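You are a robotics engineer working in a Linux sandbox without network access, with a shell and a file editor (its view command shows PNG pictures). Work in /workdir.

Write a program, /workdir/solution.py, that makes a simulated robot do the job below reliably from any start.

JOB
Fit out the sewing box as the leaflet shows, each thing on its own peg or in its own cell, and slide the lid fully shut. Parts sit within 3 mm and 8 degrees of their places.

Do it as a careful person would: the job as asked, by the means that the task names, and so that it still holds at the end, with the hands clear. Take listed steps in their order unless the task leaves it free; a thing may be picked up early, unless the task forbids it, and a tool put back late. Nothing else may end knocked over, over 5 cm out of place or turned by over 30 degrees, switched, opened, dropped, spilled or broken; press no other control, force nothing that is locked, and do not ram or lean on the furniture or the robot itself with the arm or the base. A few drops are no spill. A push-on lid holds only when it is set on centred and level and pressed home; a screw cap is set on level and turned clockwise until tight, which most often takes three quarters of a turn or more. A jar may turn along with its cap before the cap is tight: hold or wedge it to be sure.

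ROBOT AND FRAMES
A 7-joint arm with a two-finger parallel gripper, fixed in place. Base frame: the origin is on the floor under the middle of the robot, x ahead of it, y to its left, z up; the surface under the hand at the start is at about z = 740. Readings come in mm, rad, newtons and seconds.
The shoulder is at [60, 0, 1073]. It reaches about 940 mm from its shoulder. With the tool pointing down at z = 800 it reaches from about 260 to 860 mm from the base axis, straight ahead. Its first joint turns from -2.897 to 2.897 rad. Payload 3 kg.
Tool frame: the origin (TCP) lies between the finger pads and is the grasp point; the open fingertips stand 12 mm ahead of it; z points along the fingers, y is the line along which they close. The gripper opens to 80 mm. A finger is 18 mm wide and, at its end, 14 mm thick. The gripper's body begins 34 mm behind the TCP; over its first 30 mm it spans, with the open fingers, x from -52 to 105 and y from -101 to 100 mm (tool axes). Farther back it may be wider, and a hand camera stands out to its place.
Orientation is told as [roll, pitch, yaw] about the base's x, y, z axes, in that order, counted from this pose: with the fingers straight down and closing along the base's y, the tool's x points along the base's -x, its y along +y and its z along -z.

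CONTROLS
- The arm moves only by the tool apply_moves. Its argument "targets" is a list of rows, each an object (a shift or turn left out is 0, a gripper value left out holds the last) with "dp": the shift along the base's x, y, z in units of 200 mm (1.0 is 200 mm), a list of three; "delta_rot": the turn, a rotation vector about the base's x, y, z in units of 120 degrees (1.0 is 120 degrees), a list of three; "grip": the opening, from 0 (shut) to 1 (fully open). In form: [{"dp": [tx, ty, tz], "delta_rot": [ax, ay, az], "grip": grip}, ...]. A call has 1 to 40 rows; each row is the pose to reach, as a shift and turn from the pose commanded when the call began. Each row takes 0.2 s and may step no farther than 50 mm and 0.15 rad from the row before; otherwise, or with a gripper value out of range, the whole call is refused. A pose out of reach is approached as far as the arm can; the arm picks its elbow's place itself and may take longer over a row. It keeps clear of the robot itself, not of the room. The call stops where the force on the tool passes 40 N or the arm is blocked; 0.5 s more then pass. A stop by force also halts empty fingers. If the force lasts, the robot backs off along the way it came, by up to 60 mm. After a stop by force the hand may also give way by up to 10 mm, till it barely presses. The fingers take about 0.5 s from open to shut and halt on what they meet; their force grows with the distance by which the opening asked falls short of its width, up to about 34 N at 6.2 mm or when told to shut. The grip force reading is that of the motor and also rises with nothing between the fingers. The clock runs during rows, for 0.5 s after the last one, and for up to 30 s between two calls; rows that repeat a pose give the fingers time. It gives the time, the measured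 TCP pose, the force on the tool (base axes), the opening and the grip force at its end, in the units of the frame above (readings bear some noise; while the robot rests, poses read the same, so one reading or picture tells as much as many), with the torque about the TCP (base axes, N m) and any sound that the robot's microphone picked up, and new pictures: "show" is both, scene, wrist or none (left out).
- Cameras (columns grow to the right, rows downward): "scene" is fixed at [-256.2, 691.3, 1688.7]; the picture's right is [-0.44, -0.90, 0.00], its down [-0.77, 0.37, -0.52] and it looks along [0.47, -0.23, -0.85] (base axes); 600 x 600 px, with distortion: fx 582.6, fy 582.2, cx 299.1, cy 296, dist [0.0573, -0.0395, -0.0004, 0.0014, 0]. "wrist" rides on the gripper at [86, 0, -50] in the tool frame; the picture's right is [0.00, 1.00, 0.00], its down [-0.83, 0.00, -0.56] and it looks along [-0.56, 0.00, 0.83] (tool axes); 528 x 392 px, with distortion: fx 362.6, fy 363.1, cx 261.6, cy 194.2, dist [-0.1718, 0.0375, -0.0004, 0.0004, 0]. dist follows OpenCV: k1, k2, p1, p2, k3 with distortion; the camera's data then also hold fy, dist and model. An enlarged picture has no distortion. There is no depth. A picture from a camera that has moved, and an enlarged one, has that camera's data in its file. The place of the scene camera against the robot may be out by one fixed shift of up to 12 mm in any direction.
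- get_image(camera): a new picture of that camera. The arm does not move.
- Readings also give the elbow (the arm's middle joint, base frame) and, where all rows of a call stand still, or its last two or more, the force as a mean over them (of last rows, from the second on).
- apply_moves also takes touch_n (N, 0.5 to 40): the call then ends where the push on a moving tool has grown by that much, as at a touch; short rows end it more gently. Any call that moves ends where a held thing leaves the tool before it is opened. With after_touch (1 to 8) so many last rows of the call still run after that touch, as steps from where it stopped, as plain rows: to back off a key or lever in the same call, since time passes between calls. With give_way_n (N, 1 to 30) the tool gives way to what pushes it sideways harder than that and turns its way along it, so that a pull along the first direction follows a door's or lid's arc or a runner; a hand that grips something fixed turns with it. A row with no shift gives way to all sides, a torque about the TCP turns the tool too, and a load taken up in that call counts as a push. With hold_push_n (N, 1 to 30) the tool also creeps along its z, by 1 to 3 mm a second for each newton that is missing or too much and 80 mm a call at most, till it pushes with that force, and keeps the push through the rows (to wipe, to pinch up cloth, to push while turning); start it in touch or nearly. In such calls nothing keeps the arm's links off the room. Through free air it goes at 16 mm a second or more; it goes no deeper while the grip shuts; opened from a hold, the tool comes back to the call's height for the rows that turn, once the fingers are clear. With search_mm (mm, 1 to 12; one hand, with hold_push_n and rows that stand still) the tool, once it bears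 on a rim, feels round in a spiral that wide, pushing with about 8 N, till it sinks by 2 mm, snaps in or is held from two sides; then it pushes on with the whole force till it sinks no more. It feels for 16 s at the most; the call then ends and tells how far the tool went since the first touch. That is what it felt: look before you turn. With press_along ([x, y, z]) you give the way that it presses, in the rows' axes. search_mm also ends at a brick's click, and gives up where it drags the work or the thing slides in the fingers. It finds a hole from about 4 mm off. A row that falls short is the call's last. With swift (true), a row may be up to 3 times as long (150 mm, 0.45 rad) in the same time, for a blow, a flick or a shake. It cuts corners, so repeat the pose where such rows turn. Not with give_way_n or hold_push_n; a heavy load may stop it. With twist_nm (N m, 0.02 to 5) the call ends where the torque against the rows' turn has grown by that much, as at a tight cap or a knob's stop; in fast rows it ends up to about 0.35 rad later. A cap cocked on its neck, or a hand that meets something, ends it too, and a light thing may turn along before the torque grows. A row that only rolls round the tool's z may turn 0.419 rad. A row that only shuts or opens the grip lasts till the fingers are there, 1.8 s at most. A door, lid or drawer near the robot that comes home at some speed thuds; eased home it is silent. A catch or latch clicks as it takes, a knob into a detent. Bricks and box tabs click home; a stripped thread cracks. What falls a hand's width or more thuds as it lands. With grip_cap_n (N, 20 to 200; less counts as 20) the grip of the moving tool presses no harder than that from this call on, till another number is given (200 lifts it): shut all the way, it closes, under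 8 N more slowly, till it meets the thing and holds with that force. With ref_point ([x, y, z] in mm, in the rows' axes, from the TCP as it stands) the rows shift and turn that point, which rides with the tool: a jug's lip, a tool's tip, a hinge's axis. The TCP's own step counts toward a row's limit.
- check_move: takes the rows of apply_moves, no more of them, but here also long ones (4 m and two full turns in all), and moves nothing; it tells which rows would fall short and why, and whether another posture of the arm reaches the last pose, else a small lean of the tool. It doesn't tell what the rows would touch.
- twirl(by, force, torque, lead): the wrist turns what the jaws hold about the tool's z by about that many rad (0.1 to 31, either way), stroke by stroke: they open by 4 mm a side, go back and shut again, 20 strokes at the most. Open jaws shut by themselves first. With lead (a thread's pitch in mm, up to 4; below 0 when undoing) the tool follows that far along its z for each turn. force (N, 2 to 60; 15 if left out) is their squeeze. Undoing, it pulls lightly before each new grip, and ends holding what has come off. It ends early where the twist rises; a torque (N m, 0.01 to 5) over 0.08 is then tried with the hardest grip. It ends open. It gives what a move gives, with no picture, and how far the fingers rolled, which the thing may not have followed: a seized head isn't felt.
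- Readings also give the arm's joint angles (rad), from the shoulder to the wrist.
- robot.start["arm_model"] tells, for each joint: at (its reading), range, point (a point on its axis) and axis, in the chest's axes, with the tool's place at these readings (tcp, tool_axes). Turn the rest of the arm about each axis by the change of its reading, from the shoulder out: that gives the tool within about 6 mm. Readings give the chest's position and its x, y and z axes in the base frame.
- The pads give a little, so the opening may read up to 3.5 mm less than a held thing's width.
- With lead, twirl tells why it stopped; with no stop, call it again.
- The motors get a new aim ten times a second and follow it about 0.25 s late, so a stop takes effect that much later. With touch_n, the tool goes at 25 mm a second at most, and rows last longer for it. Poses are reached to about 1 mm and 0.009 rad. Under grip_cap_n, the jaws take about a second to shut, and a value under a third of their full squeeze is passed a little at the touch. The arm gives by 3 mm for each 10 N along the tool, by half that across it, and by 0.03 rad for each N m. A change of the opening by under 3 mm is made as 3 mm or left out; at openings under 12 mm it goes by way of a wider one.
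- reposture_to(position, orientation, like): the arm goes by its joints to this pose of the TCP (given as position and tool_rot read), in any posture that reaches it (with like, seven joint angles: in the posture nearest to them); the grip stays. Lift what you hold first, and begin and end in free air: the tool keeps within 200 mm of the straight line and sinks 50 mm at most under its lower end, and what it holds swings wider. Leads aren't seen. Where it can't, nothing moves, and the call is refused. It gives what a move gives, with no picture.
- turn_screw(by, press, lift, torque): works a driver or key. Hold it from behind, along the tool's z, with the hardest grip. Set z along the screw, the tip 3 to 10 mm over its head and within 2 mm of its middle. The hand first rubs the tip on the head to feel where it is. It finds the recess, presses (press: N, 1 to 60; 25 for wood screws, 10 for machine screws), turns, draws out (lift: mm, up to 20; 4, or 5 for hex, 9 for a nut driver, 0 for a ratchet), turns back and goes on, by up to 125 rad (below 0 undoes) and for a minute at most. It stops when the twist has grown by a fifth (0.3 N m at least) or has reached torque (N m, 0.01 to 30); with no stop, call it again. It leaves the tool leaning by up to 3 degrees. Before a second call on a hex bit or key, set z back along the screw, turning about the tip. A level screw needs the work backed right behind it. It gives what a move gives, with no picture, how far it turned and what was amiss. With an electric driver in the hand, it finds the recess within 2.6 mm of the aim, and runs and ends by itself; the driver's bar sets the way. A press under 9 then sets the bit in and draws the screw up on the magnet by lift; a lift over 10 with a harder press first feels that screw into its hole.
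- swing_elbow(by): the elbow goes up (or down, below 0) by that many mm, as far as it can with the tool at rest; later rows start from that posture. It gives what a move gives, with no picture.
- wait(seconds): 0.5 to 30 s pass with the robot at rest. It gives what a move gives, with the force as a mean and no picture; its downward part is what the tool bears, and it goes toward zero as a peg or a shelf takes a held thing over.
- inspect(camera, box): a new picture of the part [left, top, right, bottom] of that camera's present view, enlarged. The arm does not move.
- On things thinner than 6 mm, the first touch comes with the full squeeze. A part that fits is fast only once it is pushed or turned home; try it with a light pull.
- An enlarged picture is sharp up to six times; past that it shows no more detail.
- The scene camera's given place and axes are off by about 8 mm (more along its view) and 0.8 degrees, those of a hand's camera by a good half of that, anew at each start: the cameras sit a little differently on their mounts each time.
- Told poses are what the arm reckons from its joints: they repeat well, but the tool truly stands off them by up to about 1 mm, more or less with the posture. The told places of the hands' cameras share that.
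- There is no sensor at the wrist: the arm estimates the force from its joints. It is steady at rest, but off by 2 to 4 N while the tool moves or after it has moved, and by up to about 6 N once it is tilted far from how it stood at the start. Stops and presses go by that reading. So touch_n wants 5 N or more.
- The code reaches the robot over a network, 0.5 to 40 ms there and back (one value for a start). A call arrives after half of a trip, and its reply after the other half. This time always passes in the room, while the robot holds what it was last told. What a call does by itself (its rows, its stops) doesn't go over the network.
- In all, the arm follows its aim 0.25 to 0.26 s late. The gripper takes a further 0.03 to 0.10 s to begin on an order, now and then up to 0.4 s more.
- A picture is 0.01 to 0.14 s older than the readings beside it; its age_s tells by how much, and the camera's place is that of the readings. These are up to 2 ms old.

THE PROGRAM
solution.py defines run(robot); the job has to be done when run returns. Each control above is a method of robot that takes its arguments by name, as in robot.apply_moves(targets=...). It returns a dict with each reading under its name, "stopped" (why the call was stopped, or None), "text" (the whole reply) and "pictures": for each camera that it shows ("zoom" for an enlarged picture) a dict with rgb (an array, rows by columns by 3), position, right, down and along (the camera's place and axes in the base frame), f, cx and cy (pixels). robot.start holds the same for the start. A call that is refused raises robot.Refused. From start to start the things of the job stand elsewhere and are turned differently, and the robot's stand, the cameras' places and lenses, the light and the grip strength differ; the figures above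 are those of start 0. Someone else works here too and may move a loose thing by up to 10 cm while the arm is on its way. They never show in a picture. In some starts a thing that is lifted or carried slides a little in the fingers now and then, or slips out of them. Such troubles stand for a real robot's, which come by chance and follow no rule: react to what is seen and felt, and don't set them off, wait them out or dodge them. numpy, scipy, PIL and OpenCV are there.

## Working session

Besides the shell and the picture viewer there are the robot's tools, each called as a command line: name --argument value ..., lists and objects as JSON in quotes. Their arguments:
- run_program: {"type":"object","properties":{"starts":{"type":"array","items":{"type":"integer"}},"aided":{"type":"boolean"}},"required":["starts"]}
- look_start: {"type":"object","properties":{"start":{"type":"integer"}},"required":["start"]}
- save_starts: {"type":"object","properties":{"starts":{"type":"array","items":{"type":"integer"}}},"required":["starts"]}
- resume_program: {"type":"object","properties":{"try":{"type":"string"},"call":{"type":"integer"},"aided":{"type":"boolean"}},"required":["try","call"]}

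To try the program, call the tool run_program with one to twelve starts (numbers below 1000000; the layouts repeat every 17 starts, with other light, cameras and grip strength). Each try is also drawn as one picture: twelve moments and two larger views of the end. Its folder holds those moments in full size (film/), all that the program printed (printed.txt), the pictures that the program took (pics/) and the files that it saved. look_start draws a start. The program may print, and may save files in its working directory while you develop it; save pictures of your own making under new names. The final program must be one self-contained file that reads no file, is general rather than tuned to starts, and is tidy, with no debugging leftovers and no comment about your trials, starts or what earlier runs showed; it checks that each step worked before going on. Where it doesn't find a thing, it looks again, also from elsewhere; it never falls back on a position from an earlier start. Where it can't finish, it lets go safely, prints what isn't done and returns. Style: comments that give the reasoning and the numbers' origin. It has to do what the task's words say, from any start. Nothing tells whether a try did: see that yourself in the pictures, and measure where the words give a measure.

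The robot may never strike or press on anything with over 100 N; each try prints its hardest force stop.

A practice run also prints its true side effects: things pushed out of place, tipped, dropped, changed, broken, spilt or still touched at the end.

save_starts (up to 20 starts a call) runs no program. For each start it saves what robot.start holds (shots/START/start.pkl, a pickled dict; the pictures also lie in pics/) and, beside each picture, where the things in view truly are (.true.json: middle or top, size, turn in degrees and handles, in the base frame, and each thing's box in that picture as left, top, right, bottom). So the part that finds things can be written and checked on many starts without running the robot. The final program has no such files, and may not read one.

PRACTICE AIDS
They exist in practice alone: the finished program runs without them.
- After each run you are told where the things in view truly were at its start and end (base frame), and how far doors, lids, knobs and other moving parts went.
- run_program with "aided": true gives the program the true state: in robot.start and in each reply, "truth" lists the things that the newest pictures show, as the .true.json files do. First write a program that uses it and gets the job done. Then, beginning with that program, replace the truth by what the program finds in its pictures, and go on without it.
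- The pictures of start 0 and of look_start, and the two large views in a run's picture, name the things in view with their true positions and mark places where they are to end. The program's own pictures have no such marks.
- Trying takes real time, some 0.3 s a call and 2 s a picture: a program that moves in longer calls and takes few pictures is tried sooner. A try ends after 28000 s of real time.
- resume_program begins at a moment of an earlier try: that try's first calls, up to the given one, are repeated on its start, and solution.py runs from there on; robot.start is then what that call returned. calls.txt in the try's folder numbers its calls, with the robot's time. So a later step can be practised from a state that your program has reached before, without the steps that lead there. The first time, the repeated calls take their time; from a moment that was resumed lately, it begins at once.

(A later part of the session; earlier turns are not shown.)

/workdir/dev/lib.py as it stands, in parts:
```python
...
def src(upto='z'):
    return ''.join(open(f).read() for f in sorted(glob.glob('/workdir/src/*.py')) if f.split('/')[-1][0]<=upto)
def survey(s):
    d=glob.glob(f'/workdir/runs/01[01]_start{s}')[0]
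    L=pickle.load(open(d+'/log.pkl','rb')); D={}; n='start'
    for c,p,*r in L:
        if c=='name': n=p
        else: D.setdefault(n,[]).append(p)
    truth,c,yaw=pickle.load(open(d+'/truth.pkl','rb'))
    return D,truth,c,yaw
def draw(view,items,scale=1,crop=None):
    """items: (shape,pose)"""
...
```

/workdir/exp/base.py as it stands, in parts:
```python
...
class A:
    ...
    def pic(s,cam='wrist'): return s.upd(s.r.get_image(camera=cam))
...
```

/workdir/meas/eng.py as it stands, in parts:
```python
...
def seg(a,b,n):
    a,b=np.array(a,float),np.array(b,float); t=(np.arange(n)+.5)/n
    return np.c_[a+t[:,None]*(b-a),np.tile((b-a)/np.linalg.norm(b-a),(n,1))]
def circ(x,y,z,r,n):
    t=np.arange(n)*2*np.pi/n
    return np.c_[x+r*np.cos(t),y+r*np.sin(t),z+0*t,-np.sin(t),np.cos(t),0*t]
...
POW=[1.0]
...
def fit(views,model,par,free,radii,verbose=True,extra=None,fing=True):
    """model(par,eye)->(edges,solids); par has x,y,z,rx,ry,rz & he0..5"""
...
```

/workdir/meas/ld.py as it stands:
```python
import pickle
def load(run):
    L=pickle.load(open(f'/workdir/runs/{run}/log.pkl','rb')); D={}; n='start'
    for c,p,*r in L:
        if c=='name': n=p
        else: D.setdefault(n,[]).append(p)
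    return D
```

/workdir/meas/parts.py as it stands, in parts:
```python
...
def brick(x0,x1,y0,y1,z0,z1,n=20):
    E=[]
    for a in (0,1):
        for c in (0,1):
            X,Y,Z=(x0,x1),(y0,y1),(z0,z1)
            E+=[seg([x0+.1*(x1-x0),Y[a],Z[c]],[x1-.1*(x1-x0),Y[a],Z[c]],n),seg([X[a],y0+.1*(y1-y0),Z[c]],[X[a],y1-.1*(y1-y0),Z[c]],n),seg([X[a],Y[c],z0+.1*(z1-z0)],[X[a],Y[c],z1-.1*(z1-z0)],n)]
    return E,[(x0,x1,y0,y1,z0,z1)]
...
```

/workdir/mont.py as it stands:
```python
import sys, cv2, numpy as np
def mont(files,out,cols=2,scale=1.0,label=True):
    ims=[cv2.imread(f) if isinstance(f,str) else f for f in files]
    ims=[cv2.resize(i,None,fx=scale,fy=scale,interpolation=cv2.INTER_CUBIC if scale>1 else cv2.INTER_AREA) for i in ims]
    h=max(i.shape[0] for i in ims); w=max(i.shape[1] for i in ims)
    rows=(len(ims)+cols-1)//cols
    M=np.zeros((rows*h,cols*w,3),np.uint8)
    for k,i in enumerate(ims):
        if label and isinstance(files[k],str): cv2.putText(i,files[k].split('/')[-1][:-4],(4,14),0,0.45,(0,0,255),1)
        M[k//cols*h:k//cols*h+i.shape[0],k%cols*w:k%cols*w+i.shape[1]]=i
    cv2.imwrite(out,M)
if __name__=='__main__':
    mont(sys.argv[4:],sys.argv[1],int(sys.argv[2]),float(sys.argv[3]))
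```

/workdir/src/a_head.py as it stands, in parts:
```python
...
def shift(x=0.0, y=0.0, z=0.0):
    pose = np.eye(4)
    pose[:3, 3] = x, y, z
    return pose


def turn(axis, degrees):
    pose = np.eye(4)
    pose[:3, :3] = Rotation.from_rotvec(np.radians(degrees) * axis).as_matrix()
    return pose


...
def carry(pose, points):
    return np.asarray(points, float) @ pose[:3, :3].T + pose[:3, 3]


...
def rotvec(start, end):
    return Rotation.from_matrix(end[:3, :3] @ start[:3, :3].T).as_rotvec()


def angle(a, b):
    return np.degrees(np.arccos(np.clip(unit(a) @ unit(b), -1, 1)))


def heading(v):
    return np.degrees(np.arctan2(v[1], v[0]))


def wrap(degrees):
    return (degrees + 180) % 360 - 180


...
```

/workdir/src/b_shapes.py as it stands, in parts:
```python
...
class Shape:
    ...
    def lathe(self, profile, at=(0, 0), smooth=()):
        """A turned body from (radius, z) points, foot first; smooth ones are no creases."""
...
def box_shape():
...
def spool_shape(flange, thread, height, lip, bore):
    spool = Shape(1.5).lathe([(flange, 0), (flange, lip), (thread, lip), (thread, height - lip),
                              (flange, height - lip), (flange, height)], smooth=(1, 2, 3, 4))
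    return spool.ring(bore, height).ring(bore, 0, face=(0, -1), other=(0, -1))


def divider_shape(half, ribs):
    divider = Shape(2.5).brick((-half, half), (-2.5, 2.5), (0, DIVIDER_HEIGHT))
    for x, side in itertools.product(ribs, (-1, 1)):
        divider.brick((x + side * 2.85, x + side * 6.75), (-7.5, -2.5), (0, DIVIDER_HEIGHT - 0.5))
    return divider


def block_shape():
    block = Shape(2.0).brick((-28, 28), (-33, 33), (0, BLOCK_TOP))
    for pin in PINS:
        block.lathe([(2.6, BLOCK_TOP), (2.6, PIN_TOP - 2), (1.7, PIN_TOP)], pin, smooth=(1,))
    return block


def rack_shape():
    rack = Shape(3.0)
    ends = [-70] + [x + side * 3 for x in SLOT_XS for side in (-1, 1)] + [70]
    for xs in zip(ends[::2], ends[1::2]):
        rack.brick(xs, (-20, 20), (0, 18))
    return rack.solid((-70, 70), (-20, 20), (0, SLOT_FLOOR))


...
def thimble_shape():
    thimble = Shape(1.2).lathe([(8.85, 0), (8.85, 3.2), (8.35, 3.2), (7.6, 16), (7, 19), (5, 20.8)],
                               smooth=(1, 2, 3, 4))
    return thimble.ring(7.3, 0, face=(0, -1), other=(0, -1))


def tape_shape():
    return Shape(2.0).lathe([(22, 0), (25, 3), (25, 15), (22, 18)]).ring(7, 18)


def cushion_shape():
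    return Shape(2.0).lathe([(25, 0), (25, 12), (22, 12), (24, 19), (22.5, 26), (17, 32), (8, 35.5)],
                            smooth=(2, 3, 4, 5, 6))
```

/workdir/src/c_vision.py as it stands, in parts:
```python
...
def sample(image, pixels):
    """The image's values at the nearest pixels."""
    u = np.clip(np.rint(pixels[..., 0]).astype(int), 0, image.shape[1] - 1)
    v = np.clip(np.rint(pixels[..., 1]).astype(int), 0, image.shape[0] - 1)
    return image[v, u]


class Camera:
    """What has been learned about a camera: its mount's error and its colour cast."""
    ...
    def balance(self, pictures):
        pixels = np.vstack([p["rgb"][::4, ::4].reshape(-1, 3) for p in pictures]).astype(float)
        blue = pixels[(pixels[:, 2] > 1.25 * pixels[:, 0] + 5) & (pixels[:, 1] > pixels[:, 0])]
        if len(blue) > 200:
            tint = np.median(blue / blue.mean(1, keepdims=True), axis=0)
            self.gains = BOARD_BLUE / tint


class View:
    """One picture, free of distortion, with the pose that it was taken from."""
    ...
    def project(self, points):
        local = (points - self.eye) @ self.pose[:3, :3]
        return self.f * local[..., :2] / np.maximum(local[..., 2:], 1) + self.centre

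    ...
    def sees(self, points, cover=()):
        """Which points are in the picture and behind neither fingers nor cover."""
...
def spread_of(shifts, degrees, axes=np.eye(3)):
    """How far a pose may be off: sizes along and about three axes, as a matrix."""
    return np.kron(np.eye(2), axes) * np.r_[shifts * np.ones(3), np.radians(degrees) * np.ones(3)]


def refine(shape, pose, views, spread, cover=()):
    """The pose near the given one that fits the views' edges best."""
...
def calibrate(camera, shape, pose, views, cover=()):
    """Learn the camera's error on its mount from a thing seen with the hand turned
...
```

View /workdir/v/a.png

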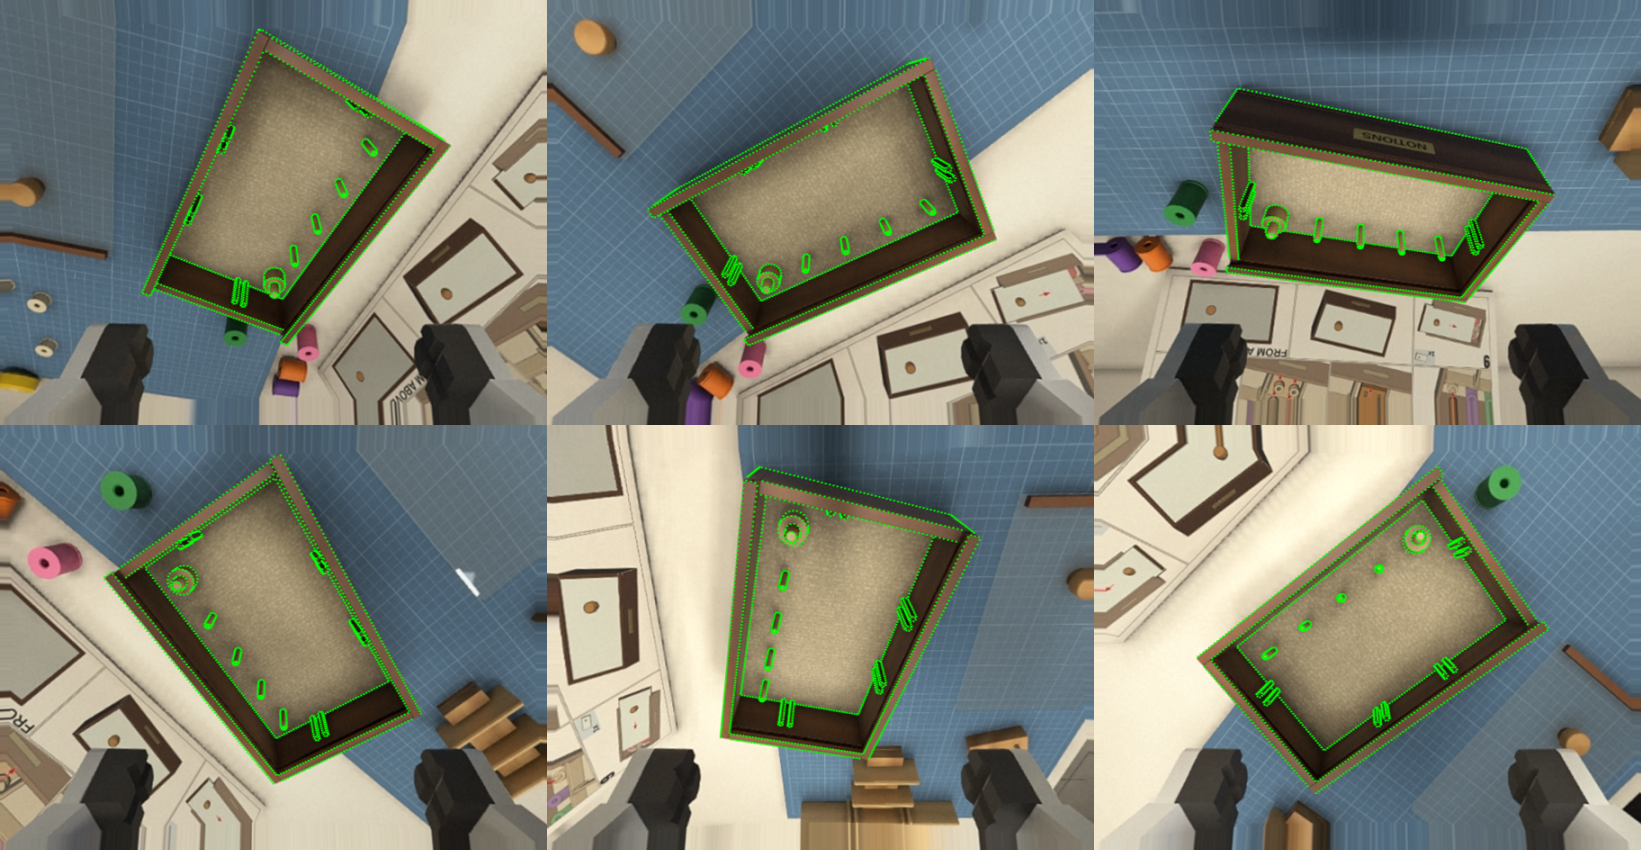

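```bash
cd /workdir; cat > dev/t2.py <<'E'
from lib import *
exec(src('c'))
cal=pickle.load(open('cal.pkl','rb'))
reel=spool_shape(12.95,12.1,34,2,3.9); bob=spool_shape(10.1,9.3,11.7,1,3.1)
SH={'long divider':divider_shape(109.5,(-SHORT_X,SHORT_X)),'short divider':divider_shape(39.5,()),'brass thimble':thimble_shape(),'bobbin block':block_shape(),'cream bobbin':bob,'red pincushion':cushion_shape(),'round tape measure':tape_shape(),'walnut sewing box':box_shape()}
for c in 'pink orange green purple'.split(): SH[c+' silk reel']=reel
S={};E={}
for s in range(17,34):
    D,truth,c,yaw=survey(s); cam=Camera(); cam.balance(D['survey']); cam.error,B=cal[s]
    V=[View(p,cam,80) for p in D['survey']+D['box'][:3]]
    class T: pass
    bx=T(); bx.shape=SH['walnut sewing box']; bx.pose=B
    H=[cv2.cvtColor(cv2.GaussianBlur(v.rgb,(0,0),0.8)*cam.gains.astype(np.float32),cv2.COLOR_RGB2HSV) for v in V]
    off=B[:3,3]-[*truth[0]['centre'][:2],749]
    for t in truth:
        if t['tilt']>2: continue
        sh=SH[t['name']]; P=shift(*(np.array(t['centre'])+off))@turn(Z,t['yaw'])@shift(*-sh.middle)
        if t is truth[0]: Q=B
        else:
            vs=[v for v in V if v.sees(carry(P,[sh.middle]))[0]]
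            Q=refine(sh,P,vs,spread_of(1.5,[.5,.5,1]),[bx]); E.setdefault(t['name'],[]).append(np.r_[carry(Q,sh.middle)-carry(P,sh.middle),np.degrees(rotvec(P,Q)[2])])
        so=sh.solids if t is not truth[0] else sh.solids[[0,1]]
        if 'cush' in t['name']: so=so[2:]
        pts=np.vstack([(a[:3]+a[3:6])/2+(a[3:6]-a[:3])*RANDOM.uniform(-.3,.3,(60,3)) for a in so if (a[3:6]-a[:3]).prod()>.2*(so[:,3:6]-so[:,:3]).prod(1).max()])
        W=carry(Q,pts)
        for v,h in zip(V,H):
            ok=v.sees(W,[bx] if t is not truth[0] else [])
            if ok.any(): S.setdefault(t['name'],[]).append(sample(h,v.project(W[ok])))
    for v,h in zip(V[:4],H):
        px=h[v.valid][::50]; S.setdefault('board',[]).append(px[(px[:,0]>170)&(px[:,0]<260)&(px[:,1]>.1)])
for k,v in S.items():
    v=np.vstack(v); m=np.degrees(np.angle(np.exp(1j*np.radians(v[:,0])).mean())); h=wrap(v[:,0]-m)+m; q=[2,10,50,90,98]
    print(f'{k:20s}',np.percentile(h,q).round(),np.percentile(v[:,1],q),np.percentile(v[:,2],q).round())
for k,v in E.items(): print(f'{k:20s}',np.mean(v,0),np.std(v,0),np.abs(v).max(0))
E
cd dev; OMP_NUM_THREADS=1 python3 t2.py
```

```text
walnut sewing box    [-50.   3.  20.  28.  46.] [0.12 0.2  0.34 0.5  0.62] [ 22.  32.  60. 110. 132.]
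long divider         [29. 31. 34. 37. 38.] [0.22 0.27 0.32 0.44 0.54] [ 48.  63. 107. 172. 209.]
short divider        [28. 29. 31. 34. 35.] [0.34 0.39 0.46 0.53 0.58] [ 52.  65.  90. 126. 165.]
pink silk reel       [-48. -40. -30. -25. -21.] [0.39 0.43 0.47 0.52 0.69] [ 45.  67. 122. 200. 226.]
orange silk reel     [15. 20. 23. 24. 26.] [0.65 0.69 0.76 0.83 0.95] [ 45.  68. 113. 206. 232.]
green silk reel      [126. 131. 136. 143. 148.] [0.46 0.5  0.57 0.67 0.79] [ 25.  41.  71. 128. 147.]
purple silk reel     [-105. -101.  -96.  -94.  -92.] [0.49 0.52 0.56 0.63 0.73] [ 44.  64. 101. 153. 180.]
brass thimble        [38. 39. 43. 58. 66.] [0.29 0.52 0.7  0.77 0.81] [ 40.  50.  96. 140. 210.]
bobbin block         [26. 28. 30. 32. 33.] [0.21 0.36 0.4  0.44 0.47] [ 98. 115. 154. 198. 219.]
cream bobbin         [35. 38. 43. 49. 62.] [0.05 0.07 0.11 0.21 0.38] [ 31.  65. 150. 200. 220.]
red pincushion       [-6. -5. -4. -3. -3.] [0.63 0.66 0.7  0.73 0.74] [ 90.  96. 114. 140. 147.]
round tape measure   [-92.  45.  47.  49.  51.] [0.01 0.1  0.7  0.82 0.85] [121. 135. 176. 200. 218.]
board                [-149. -148. -147. -144. -134.] [0.11 0.23 0.44 0.47 0.48] [ 40.  87. 121. 152. 178.]
long divider         [ 0.07 -0.05  1.25 -0.06] [0.65 0.6  1.15 0.29] [1.23 1.42 3.1  0.72]
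short divider        [-0.13 -0.06  1.17  0.04] [0.54 0.36 1.23 0.28] [1.63 1.14 2.9  1.2 ]
pink silk reel       [ 0.08 -0.21  0.62 -0.  ] [0.42 0.41 0.63 0.  ] [0.78 1.11 1.86 0.  ]
orange silk reel     [ 0.08  0.05  0.49 -0.  ] [0.53 0.66 0.83 0.  ] [1.17 1.76 2.51 0.  ]
green silk reel      [ 0.18 -0.26  0.47 -0.  ] [0.58 0.39 0.55 0.  ] [1.75 1.3  1.88 0.  ]
purple silk reel     [ 0.33 -0.16  0.35 -0.  ] [0.49 0.32 0.59 0.  ] [1.06 1.03 1.79 0.  ]
brass thimble        [ 0.13 -0.24  0.14 -0.  ] [0.67 0.41 0.66 0.  ] [1.72 1.2  1.09 0.  ]
bobbin block         [ 0.03 -0.06  0.87  0.07] [0.5  0.55 0.63 0.29] [1.19 1.41 2.81 0.6 ]
cream bobbin         [-0.05 -0.01  0.02  0.  ] [0.43 0.43 0.5  0.  ] [1.21 0.95 1.17 0.  ]
red pincushion       [-0.1   0.26  1.52  0.  ] [0.4  0.54 0.94 0.  ] [0.78 1.18 3.49 0.  ]
round tape measure   [-0.07  0.06  0.22  0.  ] [0.52 0.6  0.6  0.  ] [1.14 1.07 1.14 0.  ]
```

```bash
cd /workdir; cat > dev/t3.py <<'E'
from lib import *
from ld import load
exec(src('c'))
D=load('009_start15'); cam=Camera(); cam.balance(D['box']); box=box_shape()
B=calibrate(cam,box,shift(651,50,749)@turn(Z,-90),[View(p,cam,80) for p in D['box']]); print(B[:3,3],cam.error[:3,3])
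out=[]; res={}
for name,sh,P,keys in [('short',divider_shape(39.5,()),shift(613,250,754.5),['short']),('long',divider_shape(109.5,(-SHORT_X,SHORT_X)),shift(690,333,748)@turn(Z,92),['long','longc','longe']),('rack',rack_shape(),shift(613,300,748)@turn(Z,90),['rack']),('cushion',cushion_shape(),shift(472,330,748),['cushion'])]:
    V=[View(p,cam,80) for k in keys for p in D[k]]
    Q=refine(sh,P,V,spread_of([2,2,.3],[.01,.01,1])); print(name,Q[:3,3],heading(Q[:3,0])); res[name]=Q
    out+=[draw(v,[(sh,Q)]) for v in {'short':V[:3],'long':[V[4],V[6],V[9]],'rack':V[:3],'cushion':V[:3]}[name]]
pickle.dump((cam.error,B,res),open('cal15.pkl','wb'))
mont(out,'/workdir/v/a.png',3,1)
E
cd dev; python3 t3.py
```

```text
[651.97  50.72 748.95] [-0.63  1.24 -7.56]
short [614.08 250.31 755.82] -1.5703175219393735Traceback (most recent call last):
  File "/workdir/dev/t3.py", line 10, in <module>
    out+=[draw(v,[(sh,Q)]) for v in {'short':V[:3],'long':[V[4],V[6],V[9]],'rack':V[:3],'cushion':V[:3]}[name]]
                                                                ~^^^
IndexError: list index out of range
```

View /workdir/v/a.png

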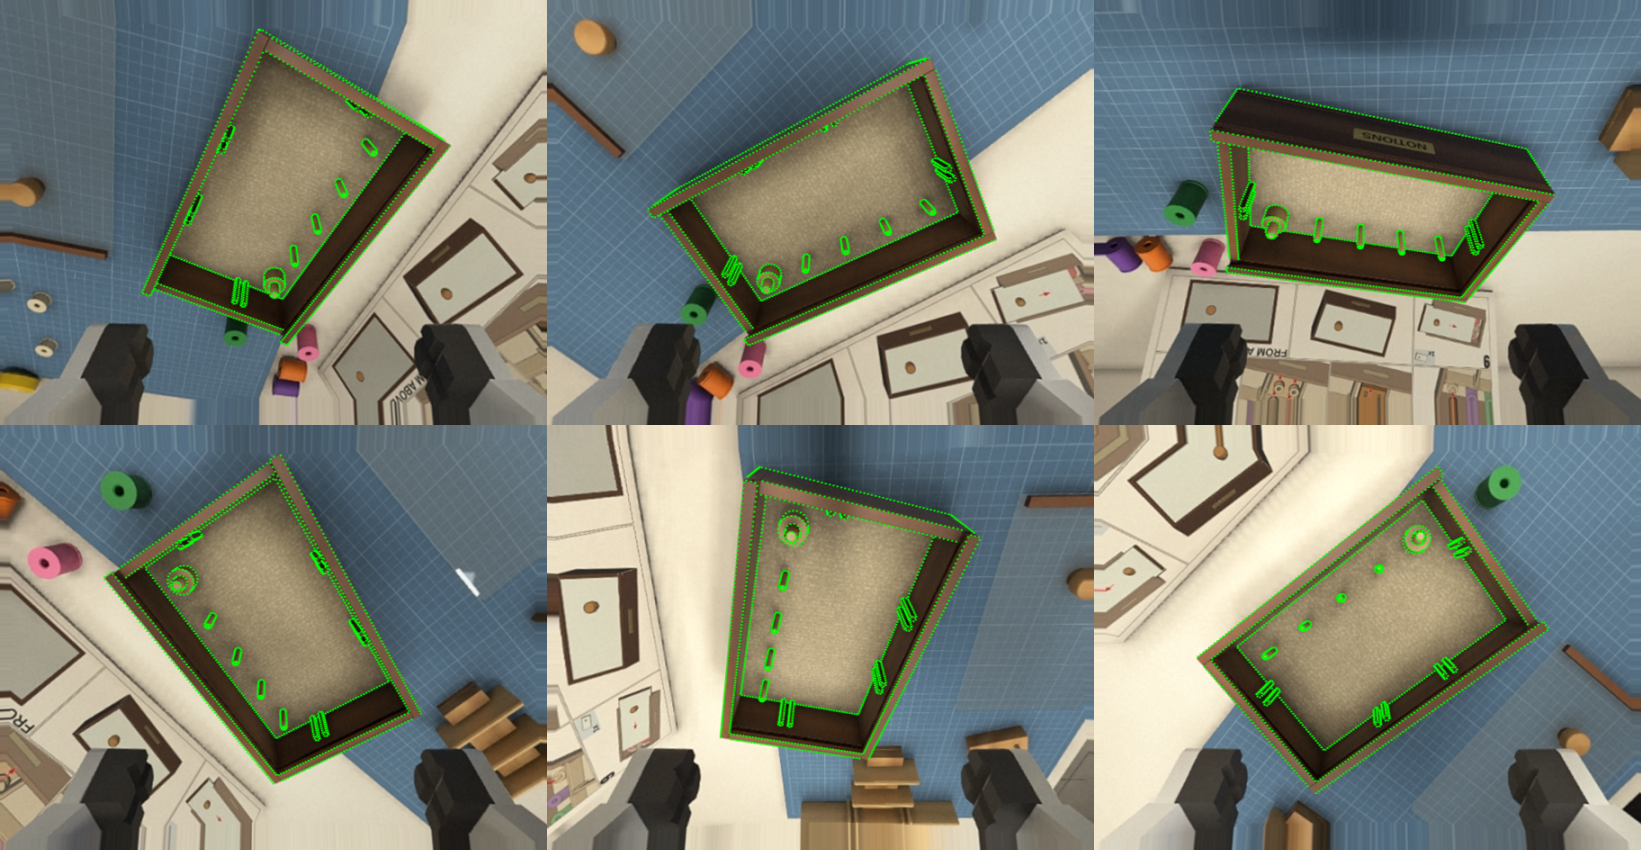

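```bash
cd /workdir/dev; sed -i "s/for v in {'short':V\[:3\],'long':\[V\[4\],V\[6\],V\[9\]\],'rack':V\[:3\],'cushion':V\[:3\]}\[name\]\]/for v in ([V[4],V[6],V[9]] if name=='long' else V[:3])]/; s/spread_of(\[2,2,.3\],\[.01,.01,1\])/spread_of([2,2,.5],[.5,.5,1])/; s/,748)/,749)/g" t3.py; python3 t3.py
```

```text
[651.97  50.72 748.95] [-0.63  1.24 -7.56]
short [614.3  250.67 755.96] -0.4861687087834739
long [688.45 332.52 748.24] 91.34034121622594
rack [612.16 300.81 749.06] 89.51054433303634
cushion [472.63 330.82 750.42] -0.028540484914211635
```

View /workdir/v/a.png

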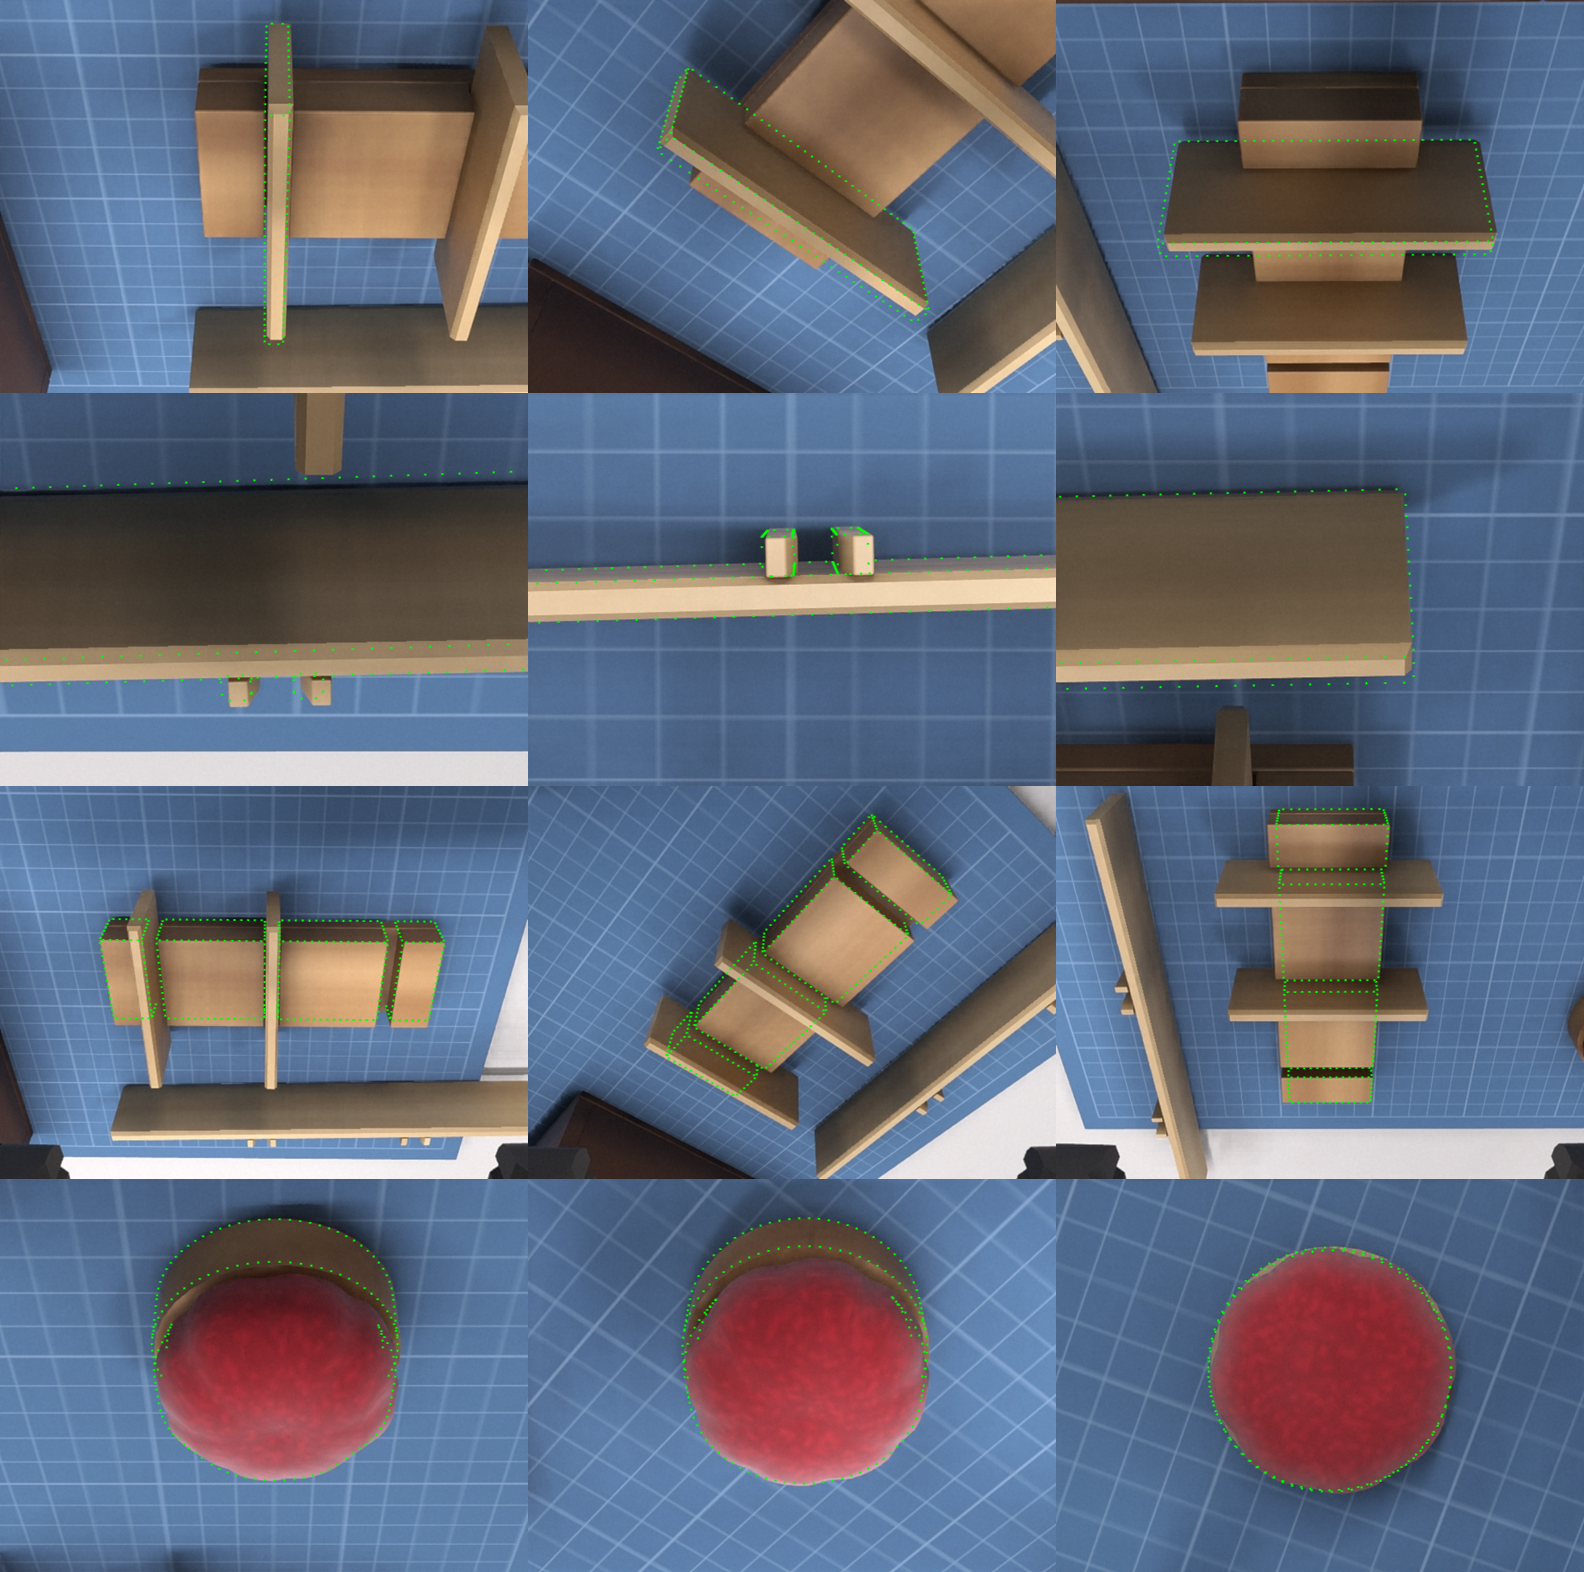

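```bash
cd /workdir/meas; cat > parts4.py <<'E'
from parts import *
err,B,res=pickle.load(open('../dev/cal15.pkl','rb')); h=np.r_[err[:3,3],Rot.from_matrix(err[:3,:3]).as_rotvec()*1000]; HE={f'h{i}':h[i] for i in range(6)}
D=load('009_start15'); out=[]
def div(p,eye):
    L,T,H,cy,cz,cx=[p[k] for k in 'L T H cy cz cx'.split()]; E=[]; n=int(L)
    for s in (-1,1):
        E+=[seg([-L+2,s*(T-cy),H],[L-2,s*(T-cy),H],n),seg([-L+2,s*T,H-cz],[L-2,s*T,H-cz],n),seg([-L+2,s*T,p['bz']],[L-2,s*T,p['bz']],n),seg([s*L,-1,H-p['ez']],[s*L,1,H-p['ez']],4)]
        for t in (-1,1): E+=[seg([s*L,t*(T-p['ey']),3],[s*L,t*(T-p['ey']),H-3],15),seg([s*(L-cx),t*T,3],[s*(L-cx),t*T,H-3],15)]
    S=[(-L+cx,L-cx,-T,T,0,H-cz),(-L,L,-T+cy,T-cy,0,H)]
    if 'rx' in p:
        for s in (-1,1):
            for t in (-1,1):
                a,b,c=[s*p['rx']+t*p[k] for k in ('ri','ro','rt')]; y=-p['ry']; z=p['rh']
                E+=[seg([b,y,z],[b,-T,z],6),seg([c,y,z],[c,-T,z],6),seg([b,y,z],[c,y,z],4),seg([a,y,z-p['rc']],[a,-T,z-p['rc']],6),seg([a,y,2],[a,y,z-5],10),seg([b,y,2],[b,y,z-2],10)]
                S+=[(*sorted([a,b]),y,-T,0,z-p['rc']),(*sorted([c,b]),y,-T,0,z)]
    return np.vstack(E),S
def rack(p,eye):
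    ends=[-p['L']]+[x*p['px']+s*p['g'] for x in (-1,0,1) for s in (-1,1)]+[p['L']]; E=[];S=[]
    for a,b in zip(ends[::2],ends[1::2]):
        e,s=brick(a,b,-p['W'],p['W'],0,p['H'],10); E+=e;S+=s
    S+=[(x-2.5,x+2.5,-39.5,39.5,6,40) for x in (0,-50)]
    return np.vstack(E),S
def go(keys,model,par,stages,show):
    V=[View(p) for k in keys for p in D[k]]; par={**HE,**par}
    for pw,free,rad in stages: POW[0]=pw; par=fit(V,model,par,free.split(),rad,verbose=False)
    out.extend(draw(V[i]) for i in show); return par
d=dict(T=2.5,H=34,cy=1,cz=2.5,cx=1,bz=2.5,ez=0,ey=1)
go(['short'],div,dict(x=614,y=250.7,z=755,yaw=0,L=39.5,**d),[(1,'x y yaw',[1,.7]),(.3,'x y yaw L T H cy cz bz cx ey',[.7,.5,.4,.3,.3])],[0,1,2])
go(['long','longc','longe'],div,dict(x=690.5,y=333.5,z=749,yaw=92,L=109.5,rx=36.7,ri=2.85,ro=6.75,rt=4.3,ry=7.5,rh=33.5,rc=3,**d),[(1,'x y yaw',[2,1,.7]),(.3,'x y yaw L T H cy cz bz cx ey rx ri ro rt ry rh rc',[.7,.5,.4,.3,.3])],[4,6,9])
go(['rack'],rack,dict(x=613.7,y=300.8,z=749,yaw=89.7,L=70,W=21.7,H=18,px=50,g=3),[(1,'x y yaw L W H',[2,1,.7]),(.5,'x y yaw L W H px g',[.7,.5,.4])],[0,1,2])
mont(out,'/workdir/v/a.png',3,1)
E
python3 parts4.py
```

```text
x=613.55, y=250.68, yaw=-0.57
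x=613.66, y=250.73, yaw=-0.67, L=39.43, T=2.41, H=33.97, cy=0.86, cz=2.22, bz=1.63, cx=0.38, ey=0.99
x=690.92, y=332.17, yaw=91.81
x=691.20, y=332.56, yaw=91.62, L=110.33, T=2.44, H=33.85, cy=0.58, cz=3.00, bz=2.81, cx=1.45, ey=0.96, rx=36.49, ri=2.98, ro=6.73, rt=4.44, ry=7.02, rh=32.40, rc=1.40
x=613.80, y=300.71, yaw=89.39, L=70.10, W=21.89, H=18.37
x=613.84, y=300.63, yaw=89.47, L=70.19, W=21.92, H=18.33, px=50.30, g=3.43
```

View /workdir/v/a.png

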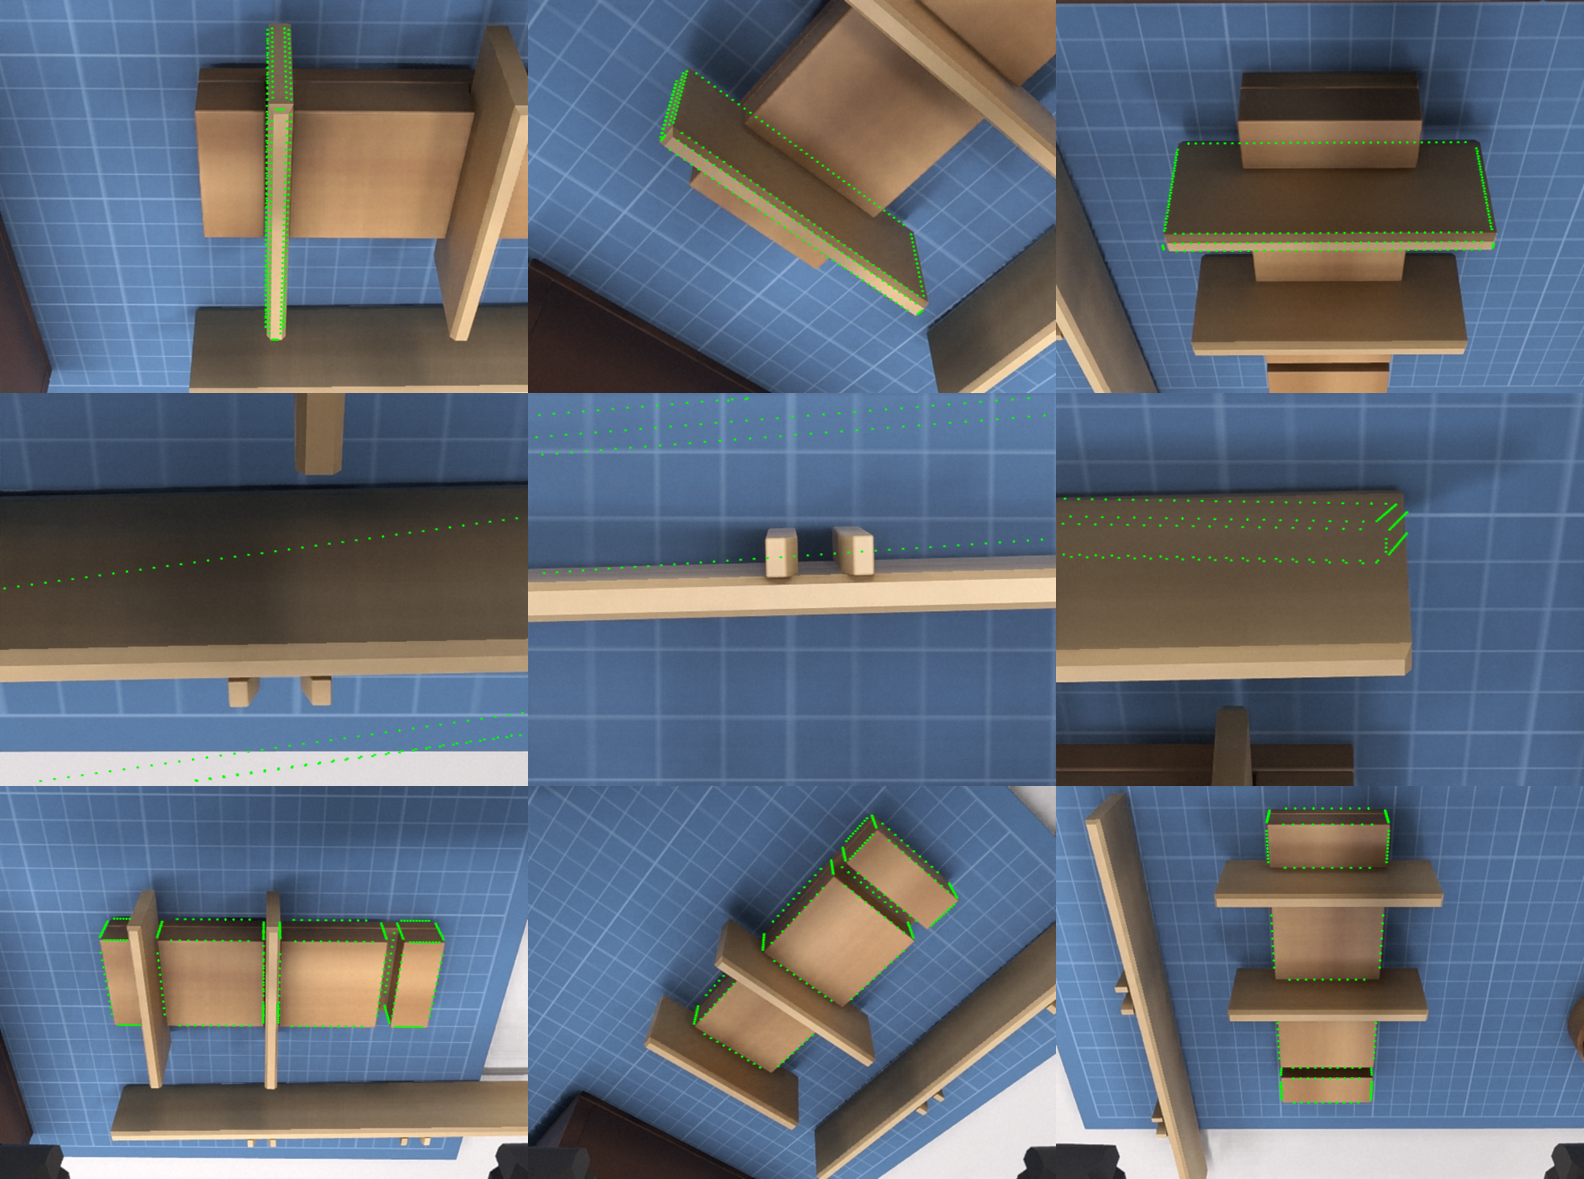

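```bash
cd /workdir/meas; sed -i "s/'rx'/'qx'/g; s/'ry'/'qy'/g; s/rx=36.7/qx=36.7/; s/ry=7.5/qy=7.5/; s/ey rx ri ro rt ry rh/ey qx ri ro rt qy rh/; /^go(\['short'/d; /^go(\['rack'/d; /^mont/d" parts4.py
cat >> parts4.py <<'E'
def cush(p,eye):
    E,S=lathe([(p['R'],0),(p['R'],p['h'])],eye); 
    e,s=lathe([(22,p['h']),(p['a'],19),(p['b'],24),(p['c'],29),(p['d'],33),(9,35.5)],eye,skip=range(9)); 
    return np.vstack(E+e),S+s
go(['cushion'],cush,dict(x=472.7,y=330.8,z=749,yaw=0,R=25,h=14.5,a=24.5,b=24,c=21.5,d=16),[(1,'x y R h',[1,.7,.5]),(1,'x y R h a b c d',[1.5,1,.7])],[0,1,2])
D=load('008_start0'); HE=HE0
def tape(p,eye):
    E,S=lathe([(22,0),(24.85,3),(24.85,15),(21.85,18)],eye); e,s=brick(24,p['a'],-p['w'],p['w'],p['z0'],p['z1'],6)
    return np.vstack(E+e+[circ(0,0,18,7,24)]),S+s
V=[View(p) for p in D['tape']]
for v in V:
    M=inv(v.told@T([HE[f'h{i}'] for i in range(3)],np.array([HE[f'h{i}'] for i in range(3,6)])/1000)); c=v.pix(ap(M,np.array([[465.9+27*np.cos(.87),176.1+27*np.sin(.87),757]])))[0]
    print(c); out.append(cv2.resize(cv2.getRectSubPix(np.ascontiguousarray(v.pic['rgb'][:,:,::-1]),(132,98),tuple(c)),None,fx=4,fy=4,interpolation=cv2.INTER_CUBIC))
Lg=pickle.load(open('/workdir/runs/004_start0/log.pkl','rb')); V=[View(p) for c,p,*_ in Lg[2:]]; Zv=[v for v in V if v.f[0]>400]
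POW[0]=.5; par={**b,'sx':36.5,'si':2.85,'so':6.75,'sd':5}; par=fit(V,boxm,par,['sx'],[1,.7,.5],verbose=False); par=fit(V,boxm,par,['sx','si','so','sd'],[.5,.4,.3],verbose=False); print({k:round(v,2) for k,v in par.items()})
mont(out,'/workdir/v/a.png',4,.8)
E
python3 parts4.py
```

```text
x=688.88, y=332.58, yaw=93.45
x=688.62, y=332.87, yaw=93.60, L=109.46, T=2.31, H=34.17, cy=0.89, cz=2.09, bz=2.04, cx=0.93, ey=0.64, qx=37.27, ri=2.72, ro=6.80, rt=4.21, qy=7.66, rh=34.57, rc=4.00
x=473.11, y=330.77, R=24.60, h=13.46
x=473.02, y=331.01, R=24.65, h=13.65, a=24.74, b=23.59, c=22.68, d=16.30
[323.76 300.67]
[459.11 241.32]
[179.51 271.  ]
[159.83 168.89]
sx=36.87
sx=36.80, si=2.84, so=6.70, sd=5.19
{'x': np.float64(352.5), 'y': np.float64(571.24), 'z': np.float64(747.62), 'yaw': np.float64(-44.32), 'h0': np.float64(-7.36), 'h1': np.float64(2.42), 'h2': np.float64(6.48), 'h3': np.float64(9.95), 'h4': np.float64(-7.36), 'h5': np.float64(-2.33), 'L': np.float64(117.38), 'W': np.float64(75.04), 'l': np.float64(109.66), 'w': np.float64(67.34), 'H': 59, 'F': np.float64(5.44), 'Hl': np.float64(49.03), 'fine': 1, 'g0': np.float64(49.73), 'g1': np.float64(53.22), 'px0': np.float64(-83.68), 'px1': np.float64(-41.88), 'px2': np.float64(-0.05), 'px3': np.float64(41.77), 'py': np.float64(42.8), 'ph': np.float64(33.37), 'pr': np.float64(2.97), 'pt': np.float64(1.77), 'tx': np.float64(83.53), 'ty': np.float64(42.76), 'th0': np.float64(21.59), 'tr0': np.float64(10.92), 'tr1': np.float64(5.5), 'th1': np.float64(35.5), 'tr2': np.float64(3.49), 'rh': np.float64(39.11), 'rd': np.float64(5.06), 'ry0': np.float64(14.91), 'ri': np.float64(2.84), 'ro': np.float64(6.72), 'rt': np.float64(4.3), 'sx': np.float64(36.8), 'si': np.float64(2.84), 'so': np.float64(6.7), 'sd': np.float64(5.19)}
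```

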